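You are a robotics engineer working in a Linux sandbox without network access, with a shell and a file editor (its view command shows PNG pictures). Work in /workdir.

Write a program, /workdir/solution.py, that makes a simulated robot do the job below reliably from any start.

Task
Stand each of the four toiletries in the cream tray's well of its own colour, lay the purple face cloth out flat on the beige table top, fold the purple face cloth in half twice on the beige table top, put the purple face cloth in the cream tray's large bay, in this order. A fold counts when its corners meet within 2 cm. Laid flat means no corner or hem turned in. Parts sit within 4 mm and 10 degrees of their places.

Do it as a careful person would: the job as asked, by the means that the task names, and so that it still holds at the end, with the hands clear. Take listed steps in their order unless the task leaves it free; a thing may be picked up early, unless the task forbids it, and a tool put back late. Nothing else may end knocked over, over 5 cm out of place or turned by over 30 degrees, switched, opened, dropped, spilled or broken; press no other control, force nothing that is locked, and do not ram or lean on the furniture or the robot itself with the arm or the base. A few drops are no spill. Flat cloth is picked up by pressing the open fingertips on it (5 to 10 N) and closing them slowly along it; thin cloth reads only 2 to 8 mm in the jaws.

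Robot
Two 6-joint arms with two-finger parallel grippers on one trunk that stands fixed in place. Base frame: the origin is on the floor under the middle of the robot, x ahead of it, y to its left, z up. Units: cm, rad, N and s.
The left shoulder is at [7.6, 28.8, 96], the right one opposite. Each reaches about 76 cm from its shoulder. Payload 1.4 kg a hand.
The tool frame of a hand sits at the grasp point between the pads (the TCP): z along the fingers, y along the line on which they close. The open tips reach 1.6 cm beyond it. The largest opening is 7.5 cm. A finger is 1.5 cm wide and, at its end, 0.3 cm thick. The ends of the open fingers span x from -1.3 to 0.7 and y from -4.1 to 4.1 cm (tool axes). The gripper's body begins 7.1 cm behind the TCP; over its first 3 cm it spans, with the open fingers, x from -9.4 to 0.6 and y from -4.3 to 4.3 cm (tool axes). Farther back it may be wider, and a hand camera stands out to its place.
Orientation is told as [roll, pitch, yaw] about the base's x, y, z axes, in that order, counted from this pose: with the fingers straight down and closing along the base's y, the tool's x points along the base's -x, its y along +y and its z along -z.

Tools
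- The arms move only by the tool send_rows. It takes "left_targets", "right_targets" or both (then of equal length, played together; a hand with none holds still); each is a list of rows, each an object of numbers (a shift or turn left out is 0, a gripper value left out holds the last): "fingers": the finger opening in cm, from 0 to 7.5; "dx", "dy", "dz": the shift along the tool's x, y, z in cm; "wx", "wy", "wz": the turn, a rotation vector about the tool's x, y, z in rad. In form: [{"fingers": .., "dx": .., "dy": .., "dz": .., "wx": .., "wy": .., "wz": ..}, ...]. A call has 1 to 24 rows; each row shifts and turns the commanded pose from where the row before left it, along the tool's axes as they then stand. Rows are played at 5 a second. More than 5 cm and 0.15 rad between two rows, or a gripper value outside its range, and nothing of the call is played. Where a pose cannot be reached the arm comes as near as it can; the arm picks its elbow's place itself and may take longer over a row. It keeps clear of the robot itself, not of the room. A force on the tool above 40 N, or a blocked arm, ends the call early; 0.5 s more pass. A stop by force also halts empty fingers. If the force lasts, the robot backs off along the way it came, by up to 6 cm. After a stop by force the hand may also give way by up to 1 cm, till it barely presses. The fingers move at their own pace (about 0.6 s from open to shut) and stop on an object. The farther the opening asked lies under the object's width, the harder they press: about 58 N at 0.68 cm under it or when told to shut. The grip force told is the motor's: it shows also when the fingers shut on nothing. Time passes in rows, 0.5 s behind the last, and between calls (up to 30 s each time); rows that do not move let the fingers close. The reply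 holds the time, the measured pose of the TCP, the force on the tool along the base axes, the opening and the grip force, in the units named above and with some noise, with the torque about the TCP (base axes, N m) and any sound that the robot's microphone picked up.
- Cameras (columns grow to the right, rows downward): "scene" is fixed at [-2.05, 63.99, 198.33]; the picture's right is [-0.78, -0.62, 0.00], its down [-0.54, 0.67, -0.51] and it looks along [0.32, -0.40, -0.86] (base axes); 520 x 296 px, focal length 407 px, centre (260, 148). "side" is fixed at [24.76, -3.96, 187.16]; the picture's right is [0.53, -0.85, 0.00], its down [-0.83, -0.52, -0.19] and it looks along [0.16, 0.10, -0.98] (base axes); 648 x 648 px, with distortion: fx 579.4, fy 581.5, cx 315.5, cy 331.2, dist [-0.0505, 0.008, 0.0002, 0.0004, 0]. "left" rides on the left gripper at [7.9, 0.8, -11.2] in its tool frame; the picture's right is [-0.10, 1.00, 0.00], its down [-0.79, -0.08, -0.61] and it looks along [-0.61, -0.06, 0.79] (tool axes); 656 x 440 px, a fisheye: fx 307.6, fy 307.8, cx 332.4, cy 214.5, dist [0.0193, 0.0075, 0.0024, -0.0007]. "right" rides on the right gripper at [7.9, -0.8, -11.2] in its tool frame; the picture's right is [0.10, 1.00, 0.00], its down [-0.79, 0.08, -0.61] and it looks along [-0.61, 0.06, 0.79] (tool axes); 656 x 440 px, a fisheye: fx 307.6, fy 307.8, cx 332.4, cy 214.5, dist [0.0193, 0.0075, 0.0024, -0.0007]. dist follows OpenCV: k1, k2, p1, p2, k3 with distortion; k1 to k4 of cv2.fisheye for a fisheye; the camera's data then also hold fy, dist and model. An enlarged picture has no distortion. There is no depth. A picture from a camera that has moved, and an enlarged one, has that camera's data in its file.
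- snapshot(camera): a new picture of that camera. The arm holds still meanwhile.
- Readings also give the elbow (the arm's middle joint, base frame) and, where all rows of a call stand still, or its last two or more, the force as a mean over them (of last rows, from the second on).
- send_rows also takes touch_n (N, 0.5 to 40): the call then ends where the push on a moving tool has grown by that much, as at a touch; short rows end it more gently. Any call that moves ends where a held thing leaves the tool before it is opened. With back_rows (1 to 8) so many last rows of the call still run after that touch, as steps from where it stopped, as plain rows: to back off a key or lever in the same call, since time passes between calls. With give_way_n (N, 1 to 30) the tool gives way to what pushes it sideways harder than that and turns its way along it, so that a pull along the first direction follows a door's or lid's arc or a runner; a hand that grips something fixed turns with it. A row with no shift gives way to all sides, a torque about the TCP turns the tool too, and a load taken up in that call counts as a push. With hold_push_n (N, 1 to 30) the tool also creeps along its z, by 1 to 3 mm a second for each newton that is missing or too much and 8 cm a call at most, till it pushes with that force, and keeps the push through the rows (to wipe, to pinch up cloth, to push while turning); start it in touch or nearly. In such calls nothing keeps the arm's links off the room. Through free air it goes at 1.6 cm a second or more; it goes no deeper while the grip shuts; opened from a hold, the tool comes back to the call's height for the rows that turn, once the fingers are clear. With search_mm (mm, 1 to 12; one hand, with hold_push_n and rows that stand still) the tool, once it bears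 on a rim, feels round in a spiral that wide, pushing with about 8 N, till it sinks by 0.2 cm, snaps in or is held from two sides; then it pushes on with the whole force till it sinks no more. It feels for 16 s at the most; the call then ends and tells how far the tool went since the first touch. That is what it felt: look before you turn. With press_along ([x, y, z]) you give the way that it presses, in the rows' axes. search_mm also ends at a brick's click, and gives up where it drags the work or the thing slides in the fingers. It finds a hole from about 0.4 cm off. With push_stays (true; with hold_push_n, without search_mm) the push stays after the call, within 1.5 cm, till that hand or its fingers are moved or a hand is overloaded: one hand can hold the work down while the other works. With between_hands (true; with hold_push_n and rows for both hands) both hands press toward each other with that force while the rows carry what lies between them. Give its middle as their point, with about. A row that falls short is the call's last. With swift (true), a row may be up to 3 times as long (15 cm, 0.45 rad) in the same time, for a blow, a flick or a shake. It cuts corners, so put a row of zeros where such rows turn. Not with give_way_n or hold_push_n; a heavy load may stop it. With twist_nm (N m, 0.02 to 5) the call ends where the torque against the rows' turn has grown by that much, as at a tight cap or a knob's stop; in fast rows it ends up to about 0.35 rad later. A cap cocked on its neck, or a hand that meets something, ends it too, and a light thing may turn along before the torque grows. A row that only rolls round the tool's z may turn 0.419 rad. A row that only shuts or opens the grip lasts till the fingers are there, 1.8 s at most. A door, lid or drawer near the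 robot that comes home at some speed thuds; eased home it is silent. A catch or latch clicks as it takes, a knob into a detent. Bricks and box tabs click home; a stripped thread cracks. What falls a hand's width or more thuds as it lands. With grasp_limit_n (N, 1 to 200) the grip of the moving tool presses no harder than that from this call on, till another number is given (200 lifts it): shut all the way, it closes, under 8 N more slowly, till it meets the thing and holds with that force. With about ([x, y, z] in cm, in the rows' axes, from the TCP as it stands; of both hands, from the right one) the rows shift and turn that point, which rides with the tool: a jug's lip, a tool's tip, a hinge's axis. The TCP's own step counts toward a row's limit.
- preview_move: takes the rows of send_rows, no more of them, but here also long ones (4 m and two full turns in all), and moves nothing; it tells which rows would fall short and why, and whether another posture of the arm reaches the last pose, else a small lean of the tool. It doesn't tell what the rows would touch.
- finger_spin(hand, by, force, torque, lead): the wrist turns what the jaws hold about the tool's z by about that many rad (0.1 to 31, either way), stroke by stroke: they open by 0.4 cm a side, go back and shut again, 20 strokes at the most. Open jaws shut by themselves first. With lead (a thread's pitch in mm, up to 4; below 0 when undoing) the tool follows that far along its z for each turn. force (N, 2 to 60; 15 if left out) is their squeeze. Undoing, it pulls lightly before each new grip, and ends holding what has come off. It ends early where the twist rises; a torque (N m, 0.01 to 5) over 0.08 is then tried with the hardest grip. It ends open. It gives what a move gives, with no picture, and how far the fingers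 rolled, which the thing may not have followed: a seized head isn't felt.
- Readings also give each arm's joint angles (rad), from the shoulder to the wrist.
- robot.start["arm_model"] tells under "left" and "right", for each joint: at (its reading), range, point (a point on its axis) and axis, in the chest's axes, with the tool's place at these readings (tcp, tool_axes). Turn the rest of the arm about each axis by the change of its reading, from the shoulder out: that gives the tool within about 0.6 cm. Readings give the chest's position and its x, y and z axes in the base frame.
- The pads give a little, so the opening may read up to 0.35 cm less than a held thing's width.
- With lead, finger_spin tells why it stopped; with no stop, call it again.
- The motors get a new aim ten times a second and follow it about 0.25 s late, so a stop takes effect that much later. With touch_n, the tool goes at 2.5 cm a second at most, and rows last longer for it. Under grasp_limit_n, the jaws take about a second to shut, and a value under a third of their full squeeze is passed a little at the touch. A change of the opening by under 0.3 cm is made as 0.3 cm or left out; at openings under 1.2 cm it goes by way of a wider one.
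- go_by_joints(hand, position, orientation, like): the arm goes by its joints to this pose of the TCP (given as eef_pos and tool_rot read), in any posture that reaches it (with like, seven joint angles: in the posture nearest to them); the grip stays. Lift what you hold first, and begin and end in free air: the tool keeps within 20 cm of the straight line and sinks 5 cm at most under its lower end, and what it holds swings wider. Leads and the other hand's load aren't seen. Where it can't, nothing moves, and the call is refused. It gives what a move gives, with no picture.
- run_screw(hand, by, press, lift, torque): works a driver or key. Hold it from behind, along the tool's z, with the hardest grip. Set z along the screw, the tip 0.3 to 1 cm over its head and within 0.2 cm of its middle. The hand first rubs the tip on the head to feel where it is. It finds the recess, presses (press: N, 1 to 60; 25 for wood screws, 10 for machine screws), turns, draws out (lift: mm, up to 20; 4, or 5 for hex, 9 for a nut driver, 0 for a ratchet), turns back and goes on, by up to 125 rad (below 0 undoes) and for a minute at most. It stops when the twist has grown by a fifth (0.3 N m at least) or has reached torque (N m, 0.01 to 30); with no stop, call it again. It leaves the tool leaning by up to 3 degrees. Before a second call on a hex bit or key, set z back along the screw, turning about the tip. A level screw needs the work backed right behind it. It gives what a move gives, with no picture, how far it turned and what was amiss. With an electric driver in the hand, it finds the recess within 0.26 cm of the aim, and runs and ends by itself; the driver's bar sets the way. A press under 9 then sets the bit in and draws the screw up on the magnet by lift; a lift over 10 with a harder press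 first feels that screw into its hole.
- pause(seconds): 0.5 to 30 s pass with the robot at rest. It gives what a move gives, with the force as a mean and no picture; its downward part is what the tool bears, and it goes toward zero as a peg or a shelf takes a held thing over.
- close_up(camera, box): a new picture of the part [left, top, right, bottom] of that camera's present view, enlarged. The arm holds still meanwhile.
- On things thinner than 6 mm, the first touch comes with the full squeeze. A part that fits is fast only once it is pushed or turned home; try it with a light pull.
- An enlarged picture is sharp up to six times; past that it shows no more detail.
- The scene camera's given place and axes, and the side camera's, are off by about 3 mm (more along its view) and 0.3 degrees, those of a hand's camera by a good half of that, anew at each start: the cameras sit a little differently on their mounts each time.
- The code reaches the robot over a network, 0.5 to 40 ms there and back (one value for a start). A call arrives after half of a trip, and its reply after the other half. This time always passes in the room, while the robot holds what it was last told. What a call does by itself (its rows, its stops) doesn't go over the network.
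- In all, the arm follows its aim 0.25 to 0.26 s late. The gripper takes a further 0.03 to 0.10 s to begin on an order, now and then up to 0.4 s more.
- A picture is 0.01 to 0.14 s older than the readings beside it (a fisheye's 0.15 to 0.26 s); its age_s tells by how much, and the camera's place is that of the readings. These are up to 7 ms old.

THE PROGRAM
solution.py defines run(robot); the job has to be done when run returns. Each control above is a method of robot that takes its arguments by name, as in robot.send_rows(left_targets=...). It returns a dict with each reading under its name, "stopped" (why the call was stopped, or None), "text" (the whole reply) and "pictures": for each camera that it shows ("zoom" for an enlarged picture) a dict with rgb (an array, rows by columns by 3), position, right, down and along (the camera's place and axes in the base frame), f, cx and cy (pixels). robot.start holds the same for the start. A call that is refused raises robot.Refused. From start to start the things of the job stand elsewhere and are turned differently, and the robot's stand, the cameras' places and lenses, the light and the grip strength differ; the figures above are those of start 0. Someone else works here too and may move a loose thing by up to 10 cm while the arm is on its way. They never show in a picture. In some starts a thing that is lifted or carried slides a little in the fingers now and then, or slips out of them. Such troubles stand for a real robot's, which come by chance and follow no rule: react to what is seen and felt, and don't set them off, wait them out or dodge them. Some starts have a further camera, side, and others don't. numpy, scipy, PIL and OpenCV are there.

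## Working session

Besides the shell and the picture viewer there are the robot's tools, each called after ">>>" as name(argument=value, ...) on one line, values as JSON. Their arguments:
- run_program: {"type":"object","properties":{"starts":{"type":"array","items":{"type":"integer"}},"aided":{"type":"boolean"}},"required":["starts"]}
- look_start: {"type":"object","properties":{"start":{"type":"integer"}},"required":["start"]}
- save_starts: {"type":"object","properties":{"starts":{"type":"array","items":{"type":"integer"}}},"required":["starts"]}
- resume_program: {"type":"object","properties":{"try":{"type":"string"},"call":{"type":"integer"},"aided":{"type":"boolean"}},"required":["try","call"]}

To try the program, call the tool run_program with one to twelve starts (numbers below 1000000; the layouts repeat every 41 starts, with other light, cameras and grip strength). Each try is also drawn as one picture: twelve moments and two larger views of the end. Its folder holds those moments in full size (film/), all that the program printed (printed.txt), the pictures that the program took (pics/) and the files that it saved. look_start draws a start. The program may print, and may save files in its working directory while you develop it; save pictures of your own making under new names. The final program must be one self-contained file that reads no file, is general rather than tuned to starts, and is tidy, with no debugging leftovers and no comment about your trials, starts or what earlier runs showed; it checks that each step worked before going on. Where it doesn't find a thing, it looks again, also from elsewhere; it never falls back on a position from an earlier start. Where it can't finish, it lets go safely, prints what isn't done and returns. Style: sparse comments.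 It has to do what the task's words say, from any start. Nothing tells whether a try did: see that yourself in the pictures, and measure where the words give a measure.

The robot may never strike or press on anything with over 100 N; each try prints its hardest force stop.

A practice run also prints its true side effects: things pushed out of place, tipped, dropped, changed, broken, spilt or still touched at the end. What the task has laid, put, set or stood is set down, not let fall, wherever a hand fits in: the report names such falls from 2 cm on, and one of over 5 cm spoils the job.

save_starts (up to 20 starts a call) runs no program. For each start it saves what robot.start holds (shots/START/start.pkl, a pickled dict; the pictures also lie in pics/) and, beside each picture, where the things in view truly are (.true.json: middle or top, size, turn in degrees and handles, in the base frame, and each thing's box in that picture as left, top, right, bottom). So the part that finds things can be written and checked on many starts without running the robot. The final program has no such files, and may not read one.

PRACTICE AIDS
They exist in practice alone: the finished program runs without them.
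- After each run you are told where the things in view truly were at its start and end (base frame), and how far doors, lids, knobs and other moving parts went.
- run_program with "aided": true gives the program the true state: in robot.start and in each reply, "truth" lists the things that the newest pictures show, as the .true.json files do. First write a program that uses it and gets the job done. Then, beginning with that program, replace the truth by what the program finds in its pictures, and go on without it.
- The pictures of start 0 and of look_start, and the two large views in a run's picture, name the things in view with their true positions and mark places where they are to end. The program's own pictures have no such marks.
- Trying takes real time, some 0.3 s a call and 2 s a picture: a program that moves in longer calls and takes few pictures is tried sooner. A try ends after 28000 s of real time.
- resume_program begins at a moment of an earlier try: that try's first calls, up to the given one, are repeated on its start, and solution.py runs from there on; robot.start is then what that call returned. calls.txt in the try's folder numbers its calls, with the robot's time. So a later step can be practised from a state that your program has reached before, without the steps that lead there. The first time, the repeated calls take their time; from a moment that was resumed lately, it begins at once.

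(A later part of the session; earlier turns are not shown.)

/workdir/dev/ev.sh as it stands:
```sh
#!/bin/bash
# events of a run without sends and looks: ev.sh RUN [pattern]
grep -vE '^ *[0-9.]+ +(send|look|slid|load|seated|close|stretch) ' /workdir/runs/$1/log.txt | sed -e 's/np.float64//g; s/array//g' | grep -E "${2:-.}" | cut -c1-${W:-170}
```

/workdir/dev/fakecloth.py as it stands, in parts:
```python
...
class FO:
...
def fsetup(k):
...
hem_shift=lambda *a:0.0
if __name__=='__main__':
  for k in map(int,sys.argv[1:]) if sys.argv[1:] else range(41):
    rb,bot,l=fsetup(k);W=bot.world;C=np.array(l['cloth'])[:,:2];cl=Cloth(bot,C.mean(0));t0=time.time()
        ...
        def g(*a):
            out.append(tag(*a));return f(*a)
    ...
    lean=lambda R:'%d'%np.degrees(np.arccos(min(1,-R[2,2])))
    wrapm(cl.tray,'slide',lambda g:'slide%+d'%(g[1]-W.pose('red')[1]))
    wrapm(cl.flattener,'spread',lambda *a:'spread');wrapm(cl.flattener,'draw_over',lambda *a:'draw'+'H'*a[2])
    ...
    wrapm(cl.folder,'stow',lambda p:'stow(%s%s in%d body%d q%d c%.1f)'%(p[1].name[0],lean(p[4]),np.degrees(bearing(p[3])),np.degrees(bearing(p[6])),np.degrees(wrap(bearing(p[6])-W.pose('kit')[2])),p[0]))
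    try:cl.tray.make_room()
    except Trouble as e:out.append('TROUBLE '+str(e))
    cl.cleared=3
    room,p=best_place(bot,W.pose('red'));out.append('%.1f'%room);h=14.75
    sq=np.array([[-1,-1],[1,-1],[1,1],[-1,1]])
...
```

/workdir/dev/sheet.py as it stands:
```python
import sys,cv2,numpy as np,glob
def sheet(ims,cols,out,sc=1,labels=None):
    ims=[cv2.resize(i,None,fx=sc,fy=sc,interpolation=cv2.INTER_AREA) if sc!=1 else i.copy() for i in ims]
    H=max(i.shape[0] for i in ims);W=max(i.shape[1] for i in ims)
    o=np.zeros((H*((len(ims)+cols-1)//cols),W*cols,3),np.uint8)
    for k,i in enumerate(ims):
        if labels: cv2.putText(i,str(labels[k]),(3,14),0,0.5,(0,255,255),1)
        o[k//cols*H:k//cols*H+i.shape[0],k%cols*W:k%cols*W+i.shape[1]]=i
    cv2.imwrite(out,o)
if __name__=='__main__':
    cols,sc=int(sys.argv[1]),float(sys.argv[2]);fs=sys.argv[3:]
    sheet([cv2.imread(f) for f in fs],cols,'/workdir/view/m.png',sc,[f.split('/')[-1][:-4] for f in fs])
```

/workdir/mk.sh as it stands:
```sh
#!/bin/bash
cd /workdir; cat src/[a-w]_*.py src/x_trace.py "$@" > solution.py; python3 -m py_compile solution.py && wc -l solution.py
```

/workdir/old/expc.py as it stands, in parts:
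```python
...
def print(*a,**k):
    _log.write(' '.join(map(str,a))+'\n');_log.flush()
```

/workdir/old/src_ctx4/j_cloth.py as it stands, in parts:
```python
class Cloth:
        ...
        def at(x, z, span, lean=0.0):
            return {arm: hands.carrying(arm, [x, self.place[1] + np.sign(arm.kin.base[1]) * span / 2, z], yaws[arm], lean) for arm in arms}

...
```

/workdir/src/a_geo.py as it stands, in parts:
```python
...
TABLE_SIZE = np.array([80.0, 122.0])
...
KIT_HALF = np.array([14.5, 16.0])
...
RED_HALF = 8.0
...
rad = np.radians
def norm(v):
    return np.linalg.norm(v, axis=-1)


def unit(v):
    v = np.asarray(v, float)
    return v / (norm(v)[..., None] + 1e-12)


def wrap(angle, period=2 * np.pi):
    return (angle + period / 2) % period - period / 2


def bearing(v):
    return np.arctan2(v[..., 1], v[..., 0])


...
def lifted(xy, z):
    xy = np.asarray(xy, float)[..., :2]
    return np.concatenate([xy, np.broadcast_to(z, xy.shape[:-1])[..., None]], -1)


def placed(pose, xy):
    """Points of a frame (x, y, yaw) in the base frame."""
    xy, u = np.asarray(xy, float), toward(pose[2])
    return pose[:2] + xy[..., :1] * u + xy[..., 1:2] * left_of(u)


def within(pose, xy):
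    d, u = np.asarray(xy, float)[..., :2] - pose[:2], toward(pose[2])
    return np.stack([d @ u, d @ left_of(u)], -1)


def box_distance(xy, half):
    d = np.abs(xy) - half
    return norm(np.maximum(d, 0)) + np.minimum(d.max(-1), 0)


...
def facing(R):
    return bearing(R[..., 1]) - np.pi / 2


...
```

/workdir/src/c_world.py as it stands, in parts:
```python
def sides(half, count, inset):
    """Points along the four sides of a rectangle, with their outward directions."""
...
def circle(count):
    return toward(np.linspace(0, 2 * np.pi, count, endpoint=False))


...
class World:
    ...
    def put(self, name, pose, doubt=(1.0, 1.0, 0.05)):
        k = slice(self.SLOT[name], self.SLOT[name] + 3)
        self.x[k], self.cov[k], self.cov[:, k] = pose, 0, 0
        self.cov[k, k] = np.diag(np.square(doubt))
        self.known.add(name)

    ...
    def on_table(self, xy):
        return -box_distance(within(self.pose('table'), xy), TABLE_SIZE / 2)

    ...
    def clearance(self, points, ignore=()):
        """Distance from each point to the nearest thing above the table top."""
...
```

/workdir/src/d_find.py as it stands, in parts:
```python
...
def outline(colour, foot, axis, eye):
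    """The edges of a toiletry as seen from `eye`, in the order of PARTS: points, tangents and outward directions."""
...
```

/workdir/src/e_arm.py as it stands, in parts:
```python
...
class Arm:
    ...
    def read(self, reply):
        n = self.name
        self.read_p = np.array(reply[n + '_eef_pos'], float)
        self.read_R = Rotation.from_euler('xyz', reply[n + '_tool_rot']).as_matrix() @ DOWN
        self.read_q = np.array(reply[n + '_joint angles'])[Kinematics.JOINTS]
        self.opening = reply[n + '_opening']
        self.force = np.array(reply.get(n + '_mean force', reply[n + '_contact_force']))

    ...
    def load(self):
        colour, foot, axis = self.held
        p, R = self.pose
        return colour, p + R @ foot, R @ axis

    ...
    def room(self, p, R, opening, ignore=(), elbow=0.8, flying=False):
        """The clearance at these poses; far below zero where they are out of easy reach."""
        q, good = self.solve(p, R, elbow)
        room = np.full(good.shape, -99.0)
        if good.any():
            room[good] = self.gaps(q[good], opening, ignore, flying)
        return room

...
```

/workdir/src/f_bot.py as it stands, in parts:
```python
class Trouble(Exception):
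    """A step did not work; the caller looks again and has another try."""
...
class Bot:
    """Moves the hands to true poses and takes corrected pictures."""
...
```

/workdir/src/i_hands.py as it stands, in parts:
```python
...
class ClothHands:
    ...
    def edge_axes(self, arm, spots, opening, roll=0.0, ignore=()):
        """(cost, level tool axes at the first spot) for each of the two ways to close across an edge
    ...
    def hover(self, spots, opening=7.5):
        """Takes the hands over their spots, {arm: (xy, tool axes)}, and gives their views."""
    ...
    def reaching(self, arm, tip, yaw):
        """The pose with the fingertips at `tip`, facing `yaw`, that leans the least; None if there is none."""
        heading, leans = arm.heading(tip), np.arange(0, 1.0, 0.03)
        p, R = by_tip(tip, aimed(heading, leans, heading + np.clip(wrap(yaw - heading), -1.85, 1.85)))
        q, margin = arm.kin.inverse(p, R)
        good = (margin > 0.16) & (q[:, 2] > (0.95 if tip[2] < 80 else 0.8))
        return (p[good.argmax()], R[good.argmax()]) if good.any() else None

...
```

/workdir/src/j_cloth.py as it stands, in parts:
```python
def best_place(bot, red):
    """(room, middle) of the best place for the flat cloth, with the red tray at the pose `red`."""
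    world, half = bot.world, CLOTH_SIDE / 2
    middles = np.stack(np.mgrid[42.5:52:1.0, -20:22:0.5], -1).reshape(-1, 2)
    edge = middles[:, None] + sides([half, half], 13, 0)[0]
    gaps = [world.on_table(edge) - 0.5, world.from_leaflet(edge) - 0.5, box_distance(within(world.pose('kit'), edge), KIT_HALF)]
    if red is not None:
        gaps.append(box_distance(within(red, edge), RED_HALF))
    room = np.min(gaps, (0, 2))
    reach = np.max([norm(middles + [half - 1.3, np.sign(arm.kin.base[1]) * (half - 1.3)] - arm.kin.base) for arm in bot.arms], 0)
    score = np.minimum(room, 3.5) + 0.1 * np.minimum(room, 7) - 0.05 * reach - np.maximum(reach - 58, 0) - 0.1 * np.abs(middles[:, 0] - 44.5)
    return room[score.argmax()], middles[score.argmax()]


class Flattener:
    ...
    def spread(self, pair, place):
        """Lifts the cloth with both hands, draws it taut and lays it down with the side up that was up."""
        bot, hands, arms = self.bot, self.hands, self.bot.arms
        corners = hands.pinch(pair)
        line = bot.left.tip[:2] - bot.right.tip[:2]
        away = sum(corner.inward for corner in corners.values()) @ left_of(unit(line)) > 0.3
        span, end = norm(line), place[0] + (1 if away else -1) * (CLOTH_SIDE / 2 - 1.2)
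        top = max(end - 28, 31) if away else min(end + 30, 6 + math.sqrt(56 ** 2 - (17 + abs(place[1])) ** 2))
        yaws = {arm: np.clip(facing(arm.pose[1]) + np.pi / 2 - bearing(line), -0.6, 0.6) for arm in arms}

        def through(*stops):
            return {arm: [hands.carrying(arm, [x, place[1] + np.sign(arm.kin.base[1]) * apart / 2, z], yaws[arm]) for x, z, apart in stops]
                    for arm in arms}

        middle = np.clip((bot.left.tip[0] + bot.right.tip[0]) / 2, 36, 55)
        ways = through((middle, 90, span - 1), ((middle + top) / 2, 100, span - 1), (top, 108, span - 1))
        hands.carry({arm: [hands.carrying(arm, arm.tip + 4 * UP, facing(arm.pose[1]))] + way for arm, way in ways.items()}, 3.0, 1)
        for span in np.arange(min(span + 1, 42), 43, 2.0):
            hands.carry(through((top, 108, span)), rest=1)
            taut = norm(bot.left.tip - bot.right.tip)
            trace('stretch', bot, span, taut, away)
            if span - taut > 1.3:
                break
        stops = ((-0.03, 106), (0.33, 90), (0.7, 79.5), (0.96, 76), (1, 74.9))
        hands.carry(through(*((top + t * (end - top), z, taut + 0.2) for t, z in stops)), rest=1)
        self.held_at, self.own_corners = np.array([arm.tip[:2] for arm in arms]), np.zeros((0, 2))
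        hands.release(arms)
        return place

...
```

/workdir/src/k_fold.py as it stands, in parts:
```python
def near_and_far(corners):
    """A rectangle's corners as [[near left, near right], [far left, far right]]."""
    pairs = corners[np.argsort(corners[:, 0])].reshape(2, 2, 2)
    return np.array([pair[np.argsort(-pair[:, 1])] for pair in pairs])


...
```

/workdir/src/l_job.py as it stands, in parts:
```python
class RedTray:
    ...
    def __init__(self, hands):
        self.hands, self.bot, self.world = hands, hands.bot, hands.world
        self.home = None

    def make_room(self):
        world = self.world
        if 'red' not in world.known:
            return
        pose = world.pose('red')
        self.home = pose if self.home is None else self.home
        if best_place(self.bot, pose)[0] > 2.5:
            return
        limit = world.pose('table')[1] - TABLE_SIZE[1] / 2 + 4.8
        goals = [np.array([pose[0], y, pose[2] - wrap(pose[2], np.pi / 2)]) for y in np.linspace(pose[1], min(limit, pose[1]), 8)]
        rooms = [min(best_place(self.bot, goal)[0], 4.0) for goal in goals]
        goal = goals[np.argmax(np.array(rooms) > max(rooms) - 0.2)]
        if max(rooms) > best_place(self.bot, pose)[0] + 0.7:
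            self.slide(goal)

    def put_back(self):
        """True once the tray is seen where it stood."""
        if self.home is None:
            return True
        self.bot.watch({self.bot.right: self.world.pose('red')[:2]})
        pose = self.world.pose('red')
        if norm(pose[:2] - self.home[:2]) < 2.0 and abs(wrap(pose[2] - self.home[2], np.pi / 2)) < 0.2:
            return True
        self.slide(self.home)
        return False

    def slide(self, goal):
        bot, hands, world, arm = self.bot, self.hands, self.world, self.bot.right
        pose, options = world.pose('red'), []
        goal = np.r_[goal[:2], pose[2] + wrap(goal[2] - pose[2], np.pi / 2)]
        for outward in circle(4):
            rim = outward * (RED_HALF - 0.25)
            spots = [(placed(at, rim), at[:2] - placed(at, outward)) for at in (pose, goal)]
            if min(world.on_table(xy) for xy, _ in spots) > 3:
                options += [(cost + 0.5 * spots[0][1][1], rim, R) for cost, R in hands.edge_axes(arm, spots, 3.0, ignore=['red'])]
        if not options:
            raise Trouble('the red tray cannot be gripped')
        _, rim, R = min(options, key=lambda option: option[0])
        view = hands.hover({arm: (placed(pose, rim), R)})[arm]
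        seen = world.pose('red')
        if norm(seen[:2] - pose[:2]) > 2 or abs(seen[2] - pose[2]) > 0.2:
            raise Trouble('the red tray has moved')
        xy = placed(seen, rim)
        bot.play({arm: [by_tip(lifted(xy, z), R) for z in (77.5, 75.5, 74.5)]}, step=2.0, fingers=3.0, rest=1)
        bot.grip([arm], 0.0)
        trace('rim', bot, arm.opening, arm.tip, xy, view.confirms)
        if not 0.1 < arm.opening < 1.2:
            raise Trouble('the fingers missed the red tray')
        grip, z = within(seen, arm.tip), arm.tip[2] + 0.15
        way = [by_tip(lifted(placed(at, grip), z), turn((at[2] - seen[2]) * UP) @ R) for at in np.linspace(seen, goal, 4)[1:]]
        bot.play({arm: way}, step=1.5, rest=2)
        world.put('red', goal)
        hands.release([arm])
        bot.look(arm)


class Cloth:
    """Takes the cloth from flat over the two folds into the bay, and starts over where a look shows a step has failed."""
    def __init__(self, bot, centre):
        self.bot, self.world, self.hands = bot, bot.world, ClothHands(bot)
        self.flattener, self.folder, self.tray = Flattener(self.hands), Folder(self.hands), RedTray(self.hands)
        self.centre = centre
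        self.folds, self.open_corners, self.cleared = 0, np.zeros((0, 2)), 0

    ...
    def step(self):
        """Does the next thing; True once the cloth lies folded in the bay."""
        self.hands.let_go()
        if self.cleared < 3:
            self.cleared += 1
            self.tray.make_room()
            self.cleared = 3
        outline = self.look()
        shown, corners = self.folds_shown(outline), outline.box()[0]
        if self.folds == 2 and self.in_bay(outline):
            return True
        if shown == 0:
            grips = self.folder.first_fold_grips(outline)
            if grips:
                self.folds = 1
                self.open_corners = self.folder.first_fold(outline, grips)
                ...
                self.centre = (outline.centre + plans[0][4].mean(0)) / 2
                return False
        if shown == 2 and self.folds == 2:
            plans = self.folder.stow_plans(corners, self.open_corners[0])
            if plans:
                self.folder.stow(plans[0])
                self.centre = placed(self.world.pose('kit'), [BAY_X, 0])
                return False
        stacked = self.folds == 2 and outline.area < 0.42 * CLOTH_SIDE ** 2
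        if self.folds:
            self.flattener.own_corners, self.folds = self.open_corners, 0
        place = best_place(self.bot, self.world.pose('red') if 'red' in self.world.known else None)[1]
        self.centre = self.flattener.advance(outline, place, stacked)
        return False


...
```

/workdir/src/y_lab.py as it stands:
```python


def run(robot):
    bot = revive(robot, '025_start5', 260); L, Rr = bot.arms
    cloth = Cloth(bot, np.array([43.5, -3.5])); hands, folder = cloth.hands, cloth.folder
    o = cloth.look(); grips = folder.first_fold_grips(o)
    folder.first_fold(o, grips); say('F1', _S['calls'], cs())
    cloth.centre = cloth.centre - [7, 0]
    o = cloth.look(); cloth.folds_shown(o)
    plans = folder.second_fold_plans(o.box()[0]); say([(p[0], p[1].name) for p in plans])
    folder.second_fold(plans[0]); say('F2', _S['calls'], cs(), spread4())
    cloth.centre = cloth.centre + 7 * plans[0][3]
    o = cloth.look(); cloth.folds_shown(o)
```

>>> resume_program(try="025_start5", call=260, aided=true)

```text
start 5: the program crashed; ended at 394 s after 0 calls; force stops 0; side effects: none; picture: runs/028_start5/film.png
truly, at the start (base frame, cm): cream shower kit tray middle [46.2, 29.8, 75.7], turned 10.0 degrees; shower gel bottle middle [35.5, -25.5, 79.8], turned -88.0 degrees; shampoo bottle middle [35.3, -17.5, 79.3], turned -88.0 degrees; hand cream jar middle [27.3, -17.7, 76.9], turned -88.0 degrees; deodorant stick middle [27.5, -25.7, 78.1], turned -88.0 degrees; purple face cloth middle [59.6, -20.8, 75.9], its own corners [[60.1, -19.8, 74.3], [70.1, -14.3, 74.3], [55.0, -31.6, 74.3], [45.9, -17.1, 74.4]], 34% lying open; beige table top top [59.5, 28.0, 74.0], turned -90.0 degrees; cream tray's large bay top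 [42.0, 29.0, 74.4], turned 10.0 degrees; glass cleaner trigger middle [39.4, -48.6, 108.2], turned to -0.0 degrees (shut 0.0, open 20.0); glass cleaner spray middle [42.8, -49.0, 99.0], turned -6.0 degrees; descaler trigger middle [40.1, -59.2, 108.2], turned to -0.0 degrees (shut 0.0, open 20.0); descaler spray middle [43.4, -58.5, 99.0], turned 13.0 degrees; sanitiser trigger middle [52.4, -47.8, 108.2], turned to -0.0 degrees (shut 0.0, open 20.0); degreaser trigger middle [53.0, -57.6, 108.2], turned to -0.0 degrees (shut 0.0, open 20.0); sanitiser spray middle [55.8, -48.1, 99.0], turned -5.0 degrees; toilet gel bottle middle [44.7, -68.9, 97.4], turned 15.0 degrees
truly, at the end (base frame, cm): cream shower kit tray middle [46.2, 29.8, 75.7], turned 10.0 degrees; shower gel bottle middle [54.1, 42.8, 79.8], turned 8.0 degrees; shampoo bottle middle [55.4, 35.2, 79.3], turned -24.0 degrees; hand cream jar middle [56.8, 27.7, 76.9], turned -9.0 degrees; deodorant stick middle [57.9, 20.2, 78.1], turned -14.0 degrees; purple face cloth middle [43.6, -3.5, 74.3], its own corners [[58.3, -17.8, 74.9], [28.7, -18.3, 74.3], [28.8, 11.6, 74.5], [58.0, 10.9, 74.3]], 100% lying open; beige table top top [59.5, 28.0, 74.0], turned -90.0 degrees; cream tray's large bay top [42.0, 29.0, 74.4], turned 10.0 degrees; red toiletry tray middle [31.6, -28.1, 74.6], turned -90.0 degrees; glass cleaner trigger middle [39.4, -48.6, 108.2], turned to -0.0 degrees (shut 0.0, open 20.0); glass cleaner spray middle [42.8, -49.0, 99.0], turned -6.0 degrees; sanitiser trigger middle [52.4, -47.8, 108.2], turned to -0.0 degrees (shut 0.0, open 20.0); sanitiser spray middle [55.8, -48.1, 99.0], turned -5.0 degrees; descaler spray middle [43.4, -58.5, 99.0], turned 13.0 degrees; descaler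 trigger middle [40.1, -59.2, 108.2], turned to -0.0 degrees (shut 0.0, open 20.0); bathroom cleaner trigger middle [65.4, -46.7, 108.2], turned to -0.0 degrees (shut 0.0, open 20.0)
truly, parts that move: glass cleaner trigger turns from 0 (shut) to 20 (open) degrees: -0 at the start, -0 to -0 on the way, -0 at the end; descaler trigger turns from 0 (shut) to 20 (open) degrees: -0 at the start, -0 to -0 on the way, -0 at the end; sanitiser trigger turns from 0 (shut) to 20 (open) degrees: -0 at the start, -0 to -0 on the way, -0 at the end; degreaser trigger turns from 0 (shut) to 20 (open) degrees: -0 at the start, -0 to -0 on the way, -0 at the end; bathroom cleaner trigger turns from 0 (shut) to 20 (open) degrees: -0 at the start, -0 to -0 on the way, -0 at the end
Traceback (most recent call last):
  File "solution.py", line 2350, in run
    bot = revive(robot, '025_start5', 260); L, Rr = bot.arms
  File "solution.py", line 2323, in revive
    bot = Bot(robot); W = bot.world
  File "solution.py", line 1004, in __init__
    self.robot, self.world = robot, World(find_table(self.room_views))
                                          ~~~~~~~~~~^^^^^^^^^^^^^^^^^
  File "solution.py", line 381, in find_table
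    total = np.where((np.abs(xy - [60, 30]) < [14, 30]).all(-1), blur(total, 1.0), -9)
                                                                 ~~~~^^^^^^^^^^^^
  File "solution.py", line 169, in blur
    return cv2.GaussianBlur(image.astype(np.float32), (0, 0), sigma)
                            ^^^^^^^^^^^^
AttributeError: 'int' object has no attribute 'astype'
```

```bash
cd /workdir; W=260 dev/ev.sh 028_start5
```

```text
(no output)
```

```bash
cd /workdir; python3 - <<'E'
s=open('src/x_trace.py').read()
s=s.replace("    bot = Bot(robot); W = bot.world\n","    robot.start['pictures'] = pickle.load(open('/workdir/shots/0/start.pkl', 'rb'))['pictures']\n    bot = Bot(robot); W = bot.world\n")
open('src/x_trace.py','w').write(s)
E
./mk.sh src/y_lab.py
```

```text
2360 solution.py
```

>>> resume_program(try="025_start5", call=260, aided=true)

```text
start 5: the program crashed; ended at 396 s after 3 calls; force stops 0; side effects: none; picture: runs/029_start5/film.png
truly, at the start (base frame, cm): cream shower kit tray middle [46.2, 29.8, 75.7], turned 10.0 degrees; shower gel bottle middle [35.5, -25.5, 79.8], turned -88.0 degrees; shampoo bottle middle [35.3, -17.5, 79.3], turned -88.0 degrees; hand cream jar middle [27.3, -17.7, 76.9], turned -88.0 degrees; deodorant stick middle [27.5, -25.7, 78.1], turned -88.0 degrees; purple face cloth middle [59.6, -20.8, 75.9], its own corners [[60.1, -19.8, 74.3], [70.1, -14.3, 74.3], [55.0, -31.6, 74.3], [45.9, -17.1, 74.4]], 34% lying open; beige table top top [59.5, 28.0, 74.0], turned -90.0 degrees; cream tray's large bay top [42.0, 29.0, 74.4], turned 10.0 degrees; glass cleaner trigger middle [39.4, -48.6, 108.2], turned to -0.0 degrees (shut 0.0, open 20.0); glass cleaner spray middle [42.8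, -49.0, 99.0], turned -6.0 degrees; descaler trigger middle [40.1, -59.2, 108.2], turned to -0.0 degrees (shut 0.0, open 20.0); descaler spray middle [43.4, -58.5, 99.0], turned 13.0 degrees; sanitiser trigger middle [52.4, -47.8, 108.2], turned to -0.0 degrees (shut 0.0, open 20.0); degreaser trigger middle [53.0, -57.6, 108.2], turned to -0.0 degrees (shut 0.0, open 20.0); sanitiser spray middle [55.8, -48.1, 99.0], turned -5.0 degrees; toilet gel bottle middle [44.7, -68.9, 97.4], turned 15.0 degrees
truly, at the end (base frame, cm): cream shower kit tray middle [46.2, 29.8, 75.7], turned 10.0 degrees; shower gel bottle middle [54.1, 42.8, 79.8], turned 8.0 degrees; shampoo bottle middle [55.4, 35.2, 79.3], turned -24.0 degrees; hand cream jar middle [56.8, 27.7, 76.9], turned -9.0 degrees; deodorant stick middle [57.9, 20.2, 78.1], turned -14.0 degrees; purple face cloth middle [43.6, -3.5, 74.3], its own corners [[58.3, -17.8, 74.9], [28.7, -18.3, 74.3], [28.8, 11.6, 74.5], [58.0, 10.9, 74.3]], 100% lying open; beige table top top [59.5, 28.0, 74.0], turned -90.0 degrees; cream tray's large bay top [42.0, 29.0, 74.4], turned 10.0 degrees; red toiletry tray middle [31.6, -28.1, 74.6], turned -90.0 degrees; glass cleaner trigger middle [39.4, -48.6, 108.2], turned to -0.0 degrees (shut 0.0, open 20.0); glass cleaner spray middle [42.8, -49.0, 99.0], turned -6.0 degrees; sanitiser trigger middle [52.4, -47.8, 108.2], turned to -0.0 degrees (shut 0.0, open 20.0); sanitiser spray middle [55.8, -48.1, 99.0], turned -5.0 degrees; descaler spray middle [43.4, -58.5, 99.0], turned 13.0 degrees; descaler trigger middle [40.1, -59.2, 108.2], turned to -0.0 degrees (shut 0.0, open 20.0); bathroom cleaner trigger middle [65.4, -46.7, 108.2], turned to -0.0 degrees (shut 0.0,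 open 20.0)
truly, parts that move: glass cleaner trigger turns from 0 (shut) to 20 (open) degrees: -0 at the start, -0 to -0 on the way, -0 at the end; descaler trigger turns from 0 (shut) to 20 (open) degrees: -0 at the start, -0 to -0 on the way, -0 at the end; sanitiser trigger turns from 0 (shut) to 20 (open) degrees: -0 at the start, -0 to -0 on the way, -0 at the end; degreaser trigger turns from 0 (shut) to 20 (open) degrees: -0 at the start, -0 to -0 on the way, -0 at the end; bathroom cleaner trigger turns from 0 (shut) to 20 (open) degrees: -0 at the start, -0 to -0 on the way, -0 at the end
Traceback (most recent call last):
  File "solution.py", line 2354, in run
    folder.first_fold(o, grips); say('F1', _S['calls'], cs())
    ~~~~~~~~~~~~~~~~~^^^^^^^^^^
  File "solution.py", line 1971, in first_fold
    hands.pinch(grips, 1.6)
    ~~~~~~~~~~~^^^^^^^^^^^^
  File "solution.py", line 1707, in pinch
    bot, todo, corners = self.bot, list(corners), dict(corners)
                                   ~~~~^^^^^^^^^
TypeError: 'NoneType' object is not iterable
```

```bash
cd /workdir; W=260 dev/ev.sh 029_start5
```

```text
395.4 OUTLINE 1 seen 1.0 area 1.03 open 1.0 [[58.3, -17.8, 74.9], [28.7, -18.3, 74.3], [28.8, 11.6, 74.5], [58.0, 10.9, 74.3]] call 3
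```

```bash
cd /workdir; export OMP_NUM_THREADS=1; cat > dev/t2.py <<'E'
exec(open('/workdir/dev/fakecloth.py').read().split("if __name__=='__main__':\n  for")[0])
rb,bot,l=fsetup(5);cl=Cloth(bot,None);F=cl.folder;bot.world.put('red',np.array([31.6,-28.1,0.]));H=cl.hands
Q=np.array([[58.3, -17.8], [28.7, -18.3], [28.8, 11.6], [58.0, 10.9]]);near,far=near_and_far(Q)
ends = near_and_far(np.r_[near,(near+far)/2]).transpose(1, 0, 2);pin, opening, rolls, _ = H.SCOOPS[2]
for arm,(start,end) in itertools.product(bot.arms,(ends,ends[::-1])):
    edge, way = start[0] + 4.5 * unit(start[1] - start[0]), unit((end - start).sum(0))
    for cost,R in H.edge_axes(arm, [(edge + (pin - opening / 2) * way, way)], opening, rolls[0]):
        last = H.reaching(arm, lifted(end.mean(0) - way, 76.8), facing(R))
        print(arm.name,way,cost,np.degrees(facing(R)),last and arm.room(*last,6.0))
E
python3 dev/t2.py
```

```text
(no output)
```

```bash
cd /workdir; export OMP_NUM_THREADS=1; cat > dev/t2.py <<'E'
exec(open('/workdir/dev/lib.py').read())
L=pickle.load(open('dev/layouts.pkl','rb'));out=[]
for s in range(41):
    l=L[s];kit=np.r_[l['tray'][:2],rad(l['tray'][2])];P=placed(kit,sides(KIT_HALF,40,0)[0]);edge=l['table'][1]-61
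    k1=P[(P[:,0]>27)&(P[:,0]<58),1].min();k2=P[(P[:,0]>27)&(P[:,0]<44),1].min()
    out.append((k1-edge-12.8,s,edge,k1,k2,l['red'][:2],l['table'][0]-40))
for o in sorted(out):print('gap %.1f start %d edge %.0f kit %.1f kitnear %.1f red %s front %.1f'%(*o[:5],np.round(o[5]),o[6]))
E
python3 dev/t2.py
```

```text
gap 31.7 start 5 edge -33 kit 11.5 kitnear 11.5 red [ 31. -22.] front 19.5
gap 33.0 start 40 edge -38 kit 7.8 kitnear 10.7 red [ 36. -26.] front 24.5
gap 34.7 start 7 edge -28 kit 19.5 kitnear 19.5 red [ 34. -12.] front 19.5
gap 34.8 start 30 edge -33 kit 14.6 kitnear 15.0 red [ 31. -18.] front 14.5
gap 34.8 start 2 edge -33 kit 14.6 kitnear 14.6 red [ 32. -16.] front 19.5
gap 35.2 start 0 edge -38 kit 10.0 kitnear 10.0 red [ 37. -26.] front 24.5
gap 38.4 start 26 edge -38 kit 13.2 kitnear 13.2 red [ 36. -24.] front 24.5
gap 39.4 start 22 edge -28 kit 24.2 kitnear 26.1 red [ 31. -12.] front 19.5
gap 39.9 start 14 edge -43 kit 9.7 kitnear 11.6 red [ 36. -25.] front 19.5
gap 40.1 start 4 edge -33 kit 19.9 kitnear 19.9 red [ 34. -20.] front 19.5
gap 40.5 start 25 edge -38 kit 15.3 kitnear 15.3 red [ 36. -26.] front 24.5
gap 41.0 start 38 edge -33 kit 20.8 kitnear 20.8 red [ 33. -20.] front 19.5
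gap 42.5 start 32 edge -33 kit 22.3 kitnear 24.7 red [ 33. -21.] front 19.5
gap 44.0 start 33 edge -33 kit 23.8 kitnear 26.6 red [ 31. -21.] front 19.5
gap 44.7 start 27 edge -18 kit 39.5 kitnear 40.7 red [40. -5.] front 24.5
gap 46.0 start 18 edge -38 kit 20.8 kitnear 20.8 red [ 34. -23.] front 24.5
gap 46.2 start 15 edge -28 kit 31.0 kitnear 31.0 red [ 28. -11.] front 14.5
gap 46.8 start 28 edge -48 kit 11.6 kitnear 11.6 red [ 37. -38.] front 24.5
gap 46.9 start 13 edge -48 kit 11.7 kitnear 11.7 red [ 36. -33.] front 24.5
gap 47.4 start 11 edge -38 kit 22.2 kitnear 22.2 red [ 36. -27.] front 24.5
gap 47.7 start 39 edge -28 kit 32.5 kitnear 33.1 red [ 28. -15.] front 14.5
gap 48.0 start 10 edge -43 kit 17.8 kitnear 17.8 red [ 34. -29.] front 19.5
gap 48.4 start 8 edge -33 kit 28.2 kitnear 28.2 red [ 30. -19.] front 14.5
gap 48.5 start 36 edge -48 kit 13.3 kitnear 13.3 red [ 36. -34.] front 24.5
gap 49.0 start 24 edge -28 kit 33.8 kitnear 34.1 red [ 30. -14.] front 14.5
gap 49.1 start 20 edge -33 kit 28.9 kitnear 28.9 red [ 33. -16.] front 19.5
gap 49.3 start 12 edge -28 kit 34.1 kitnear 34.1 red [ 30. -15.] front 14.5
gap 49.3 start 1 edge -23 kit 39.1 kitnear 41.3 red [34. -6.] front 19.5
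gap 50.3 start 21 edge -18 kit 45.1 kitnear 45.1 red [35. -5.] front 19.5
gap 50.4 start 37 edge -38 kit 25.2 kitnear 26.2 red [ 30. -20.] front 14.5
gap 50.4 start 6 edge -43 kit 20.2 kitnear 20.2 red [ 37. -28.] front 19.5
gap 50.5 start 17 edge -23 kit 40.3 kitnear 41.9 red [ 34. -10.] front 19.5
gap 50.5 start 34 edge -28 kit 35.3 kitnear 36.3 red [ 30. -13.] front 14.5
gap 50.7 start 16 edge -23 kit 40.5 kitnear 40.5 red [36. -8.] front 19.5
gap 51.0 start 29 edge -28 kit 35.8 kitnear 35.8 red [ 26. -13.] front 14.5
gap 51.1 start 31 edge -33 kit 30.9 kitnear 31.9 red [ 40. -20.] front 24.5
gap 52.2 start 9 edge -18 kit 47.0 kitnear 47.0 red [33. -1.] front 19.5
gap 53.3 start 3 edge -23 kit 43.1 kitnear 43.1 red [ 33. -11.] front 19.5
gap 55.7 start 35 edge -43 kit 25.5 kitnear 25.9 red [ 34. -26.] front 19.5
gap 56.2 start 23 edge -28 kit 41.0 kitnear 41.0 red [ 34. -13.] front 19.5
gap 57.7 start 19 edge -28 kit 42.5 kitnear 42.5 red [ 30. -13.] front 14.5
```

```bash
cd /workdir; export OMP_NUM_THREADS=1; python3 - <<'E'
def sub(f,a,b,n=1):
    s=open(f).read();assert a in s,(f,a);open(f,'w').write(s.replace(a,b,n))
f='src/j_cloth.py'
sub(f,'"""(room, middle) of the best place','"""(score, middle) of the best place')
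sub(f,"return room[score.argmax()], middles","return score.max(), middles")
sub(f,'''        top = max(end - 28, 31) if away else min(end + 30, 6 + math.sqrt(56 ** 2 - (17 + abs(place[1])) ** 2))
        yaws = {arm: np.clip(facing(arm.pose[1]) + np.pi / 2 - bearing(line), -0.6, 0.6) for arm in arms}
''','''        yaws = {arm: np.clip(facing(arm.pose[1]) + np.pi / 2 - bearing(line), -0.6, 0.6) for arm in arms}

        def hangs_free(x):
            hem = lifted(np.c_[np.full(7, x), place[1] + np.linspace(-15, 15, 7)], 78)
            tips = {arm: np.array([x, place[1] + np.sign(arm.kin.base[1]) * 11, 108]) for arm in arms}
            return x > 26 and bot.world.clearance(hem).min() > 1 and all(hands.reaching(arm, tip, yaws[arm]) for arm, tip in tips.items())

        tops = end + (-1 if away else 1) * np.arange(31.0, 15, -1.5)
        top = next(filter(hangs_free, tops), tops[-1])
''')
f='src/l_job.py'
s=open(f).read();a=s.index("    def make_room(self):");b=s.index("    def put_back(self):")
s=s[:a]+'''    def make_room(self, outline):
        """Slides the tray toward the table's edge or along it, if the cloth's place gains by that; tells whether it did."""
        world = self.world
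        if 'red' not in world.known or self.slides > 5:
            return False
        pose = world.pose('red')
        self.home = pose if self.home is None else self.home
        score, square = best_place(self.bot, pose)[0], pose[2] - wrap(pose[2], np.pi / 2)
        limit = min(world.pose('table')[1] - TABLE_SIZE[1] / 2 + 4.8, pose[1])
        goals = [[pose[0], y, square] for y in np.linspace(pose[1], limit, 6)[1:]] + [[x, pose[1], square] for x in (64, 67)]
        gains = [(best_place(self.bot, goal)[0] - score - 0.015 * norm(goal - pose), goal) for goal in np.array(goals)
                 if all(box_distance(within(at, outline.ring), RED_HALF).min() > 0 for at in np.linspace(pose, goal, 8)[1:]) and self.grips(goal)]
        gain, goal = max(gains, key=lambda g: g[0], default=(0, None))
        if gain > 0.45:
            self.slides += 1
            self.slide(goal)
        return gain > 0.45

'''+s[b:]
a=s.index("    def slide(self, goal):");b=s.index("        view = hands.hover({arm: (placed(pose, rim), R)})[arm]")
s=s[:a]+'''    def grips(self, goal):
        """(cost, place on the rim, tool axes) for each grip that can slide the tray to `goal`."""
        world, options = self.world, []
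        for outward in circle(4):
            rim = outward * (RED_HALF - 0.25)
            spots = [(placed(at, rim), at[:2] - placed(at, outward)) for at in (world.pose('red'), goal)]
            if min(world.on_table(xy) for xy, _ in spots) > 3:
                options += [(cost + 0.5 * spots[0][1][1], rim, R) for cost, R in self.hands.edge_axes(self.bot.right, spots, 3.0, ignore=['red'])]
        return options

    def slide(self, goal):
        bot, hands, world, arm = self.bot, self.hands, self.world, self.bot.right
        pose = world.pose('red')
        goal = np.r_[goal[:2], pose[2] + wrap(goal[2] - pose[2], np.pi / 2)]
        _, rim, R = min(self.grips(goal), key=lambda option: option[0], default=[None] * 3)
        if rim is None:
            raise Trouble('the red tray cannot be gripped')
'''+s[b:]
s=s.replace("        self.home = None\n","        self.home, self.slides = None, 0\n")
s=s.replace("np.linspace(seen, goal, 4)[1:]]","np.linspace(seen, goal, 6)[1:]]")
s=s.replace('''        if self.cleared < 3:
            self.cleared += 1
            self.tray.make_room()
            self.cleared = 3
''','').replace("self.folds, self.open_corners, self.cleared = 0, np.zeros((0, 2)), 0","self.folds, self.open_corners = 0, np.zeros((0, 2))")
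s=s.replace("        stacked = self.folds == 2 and","        if self.tray.make_room(outline):\n            return False\n        stacked = self.folds == 2 and")
open(f,'w').write(s)
s=open('dev/fakecloth.py').read()
s=s.replace('''    try:cl.tray.make_room()
    except Trouble as e:out.append('TROUBLE '+str(e))
    cl.cleared=3
''','''    try:
        cl.tray.make_room(FO([C[3],C[2],C[1],C[0]+[0,6]]));p=best_place(bot,W.pose('red'))[1]
        cl.tray.make_room(FO(np.array([[-1,-1],[1,-1],[1,1],[-1,1]])*14.75+p))
    except Trouble as e:out.append('TROUBLE '+str(e))
    cl.tray.slides=9
''').replace("'slide%+d'%(g[1]-W.pose('red')[1])","'slide%s'%(g-W.pose('red'))[:2].round()")
open('dev/fakecloth.py','w').write(s)
E
python3 dev/fakecloth.py 5 40 7 30 2 0 21 9 27 | cut -c1-250
```

```text
Traceback (most recent call last):
  File "/workdir/dev/fakecloth.py", line 53, in <module>
    for P in shapes():
             ~~~~~~^^
  File "/workdir/dev/fakecloth.py", line 51, in shapes
    yield sq*7.8+p-[7.1,0]+[0,7*np.sign(cl.open_corners[0][1]-p[1])]
                                        ~~~~~~~~~~~~~~~^^^
IndexError: index 0 is out of bounds for axis 0 with size 0
```

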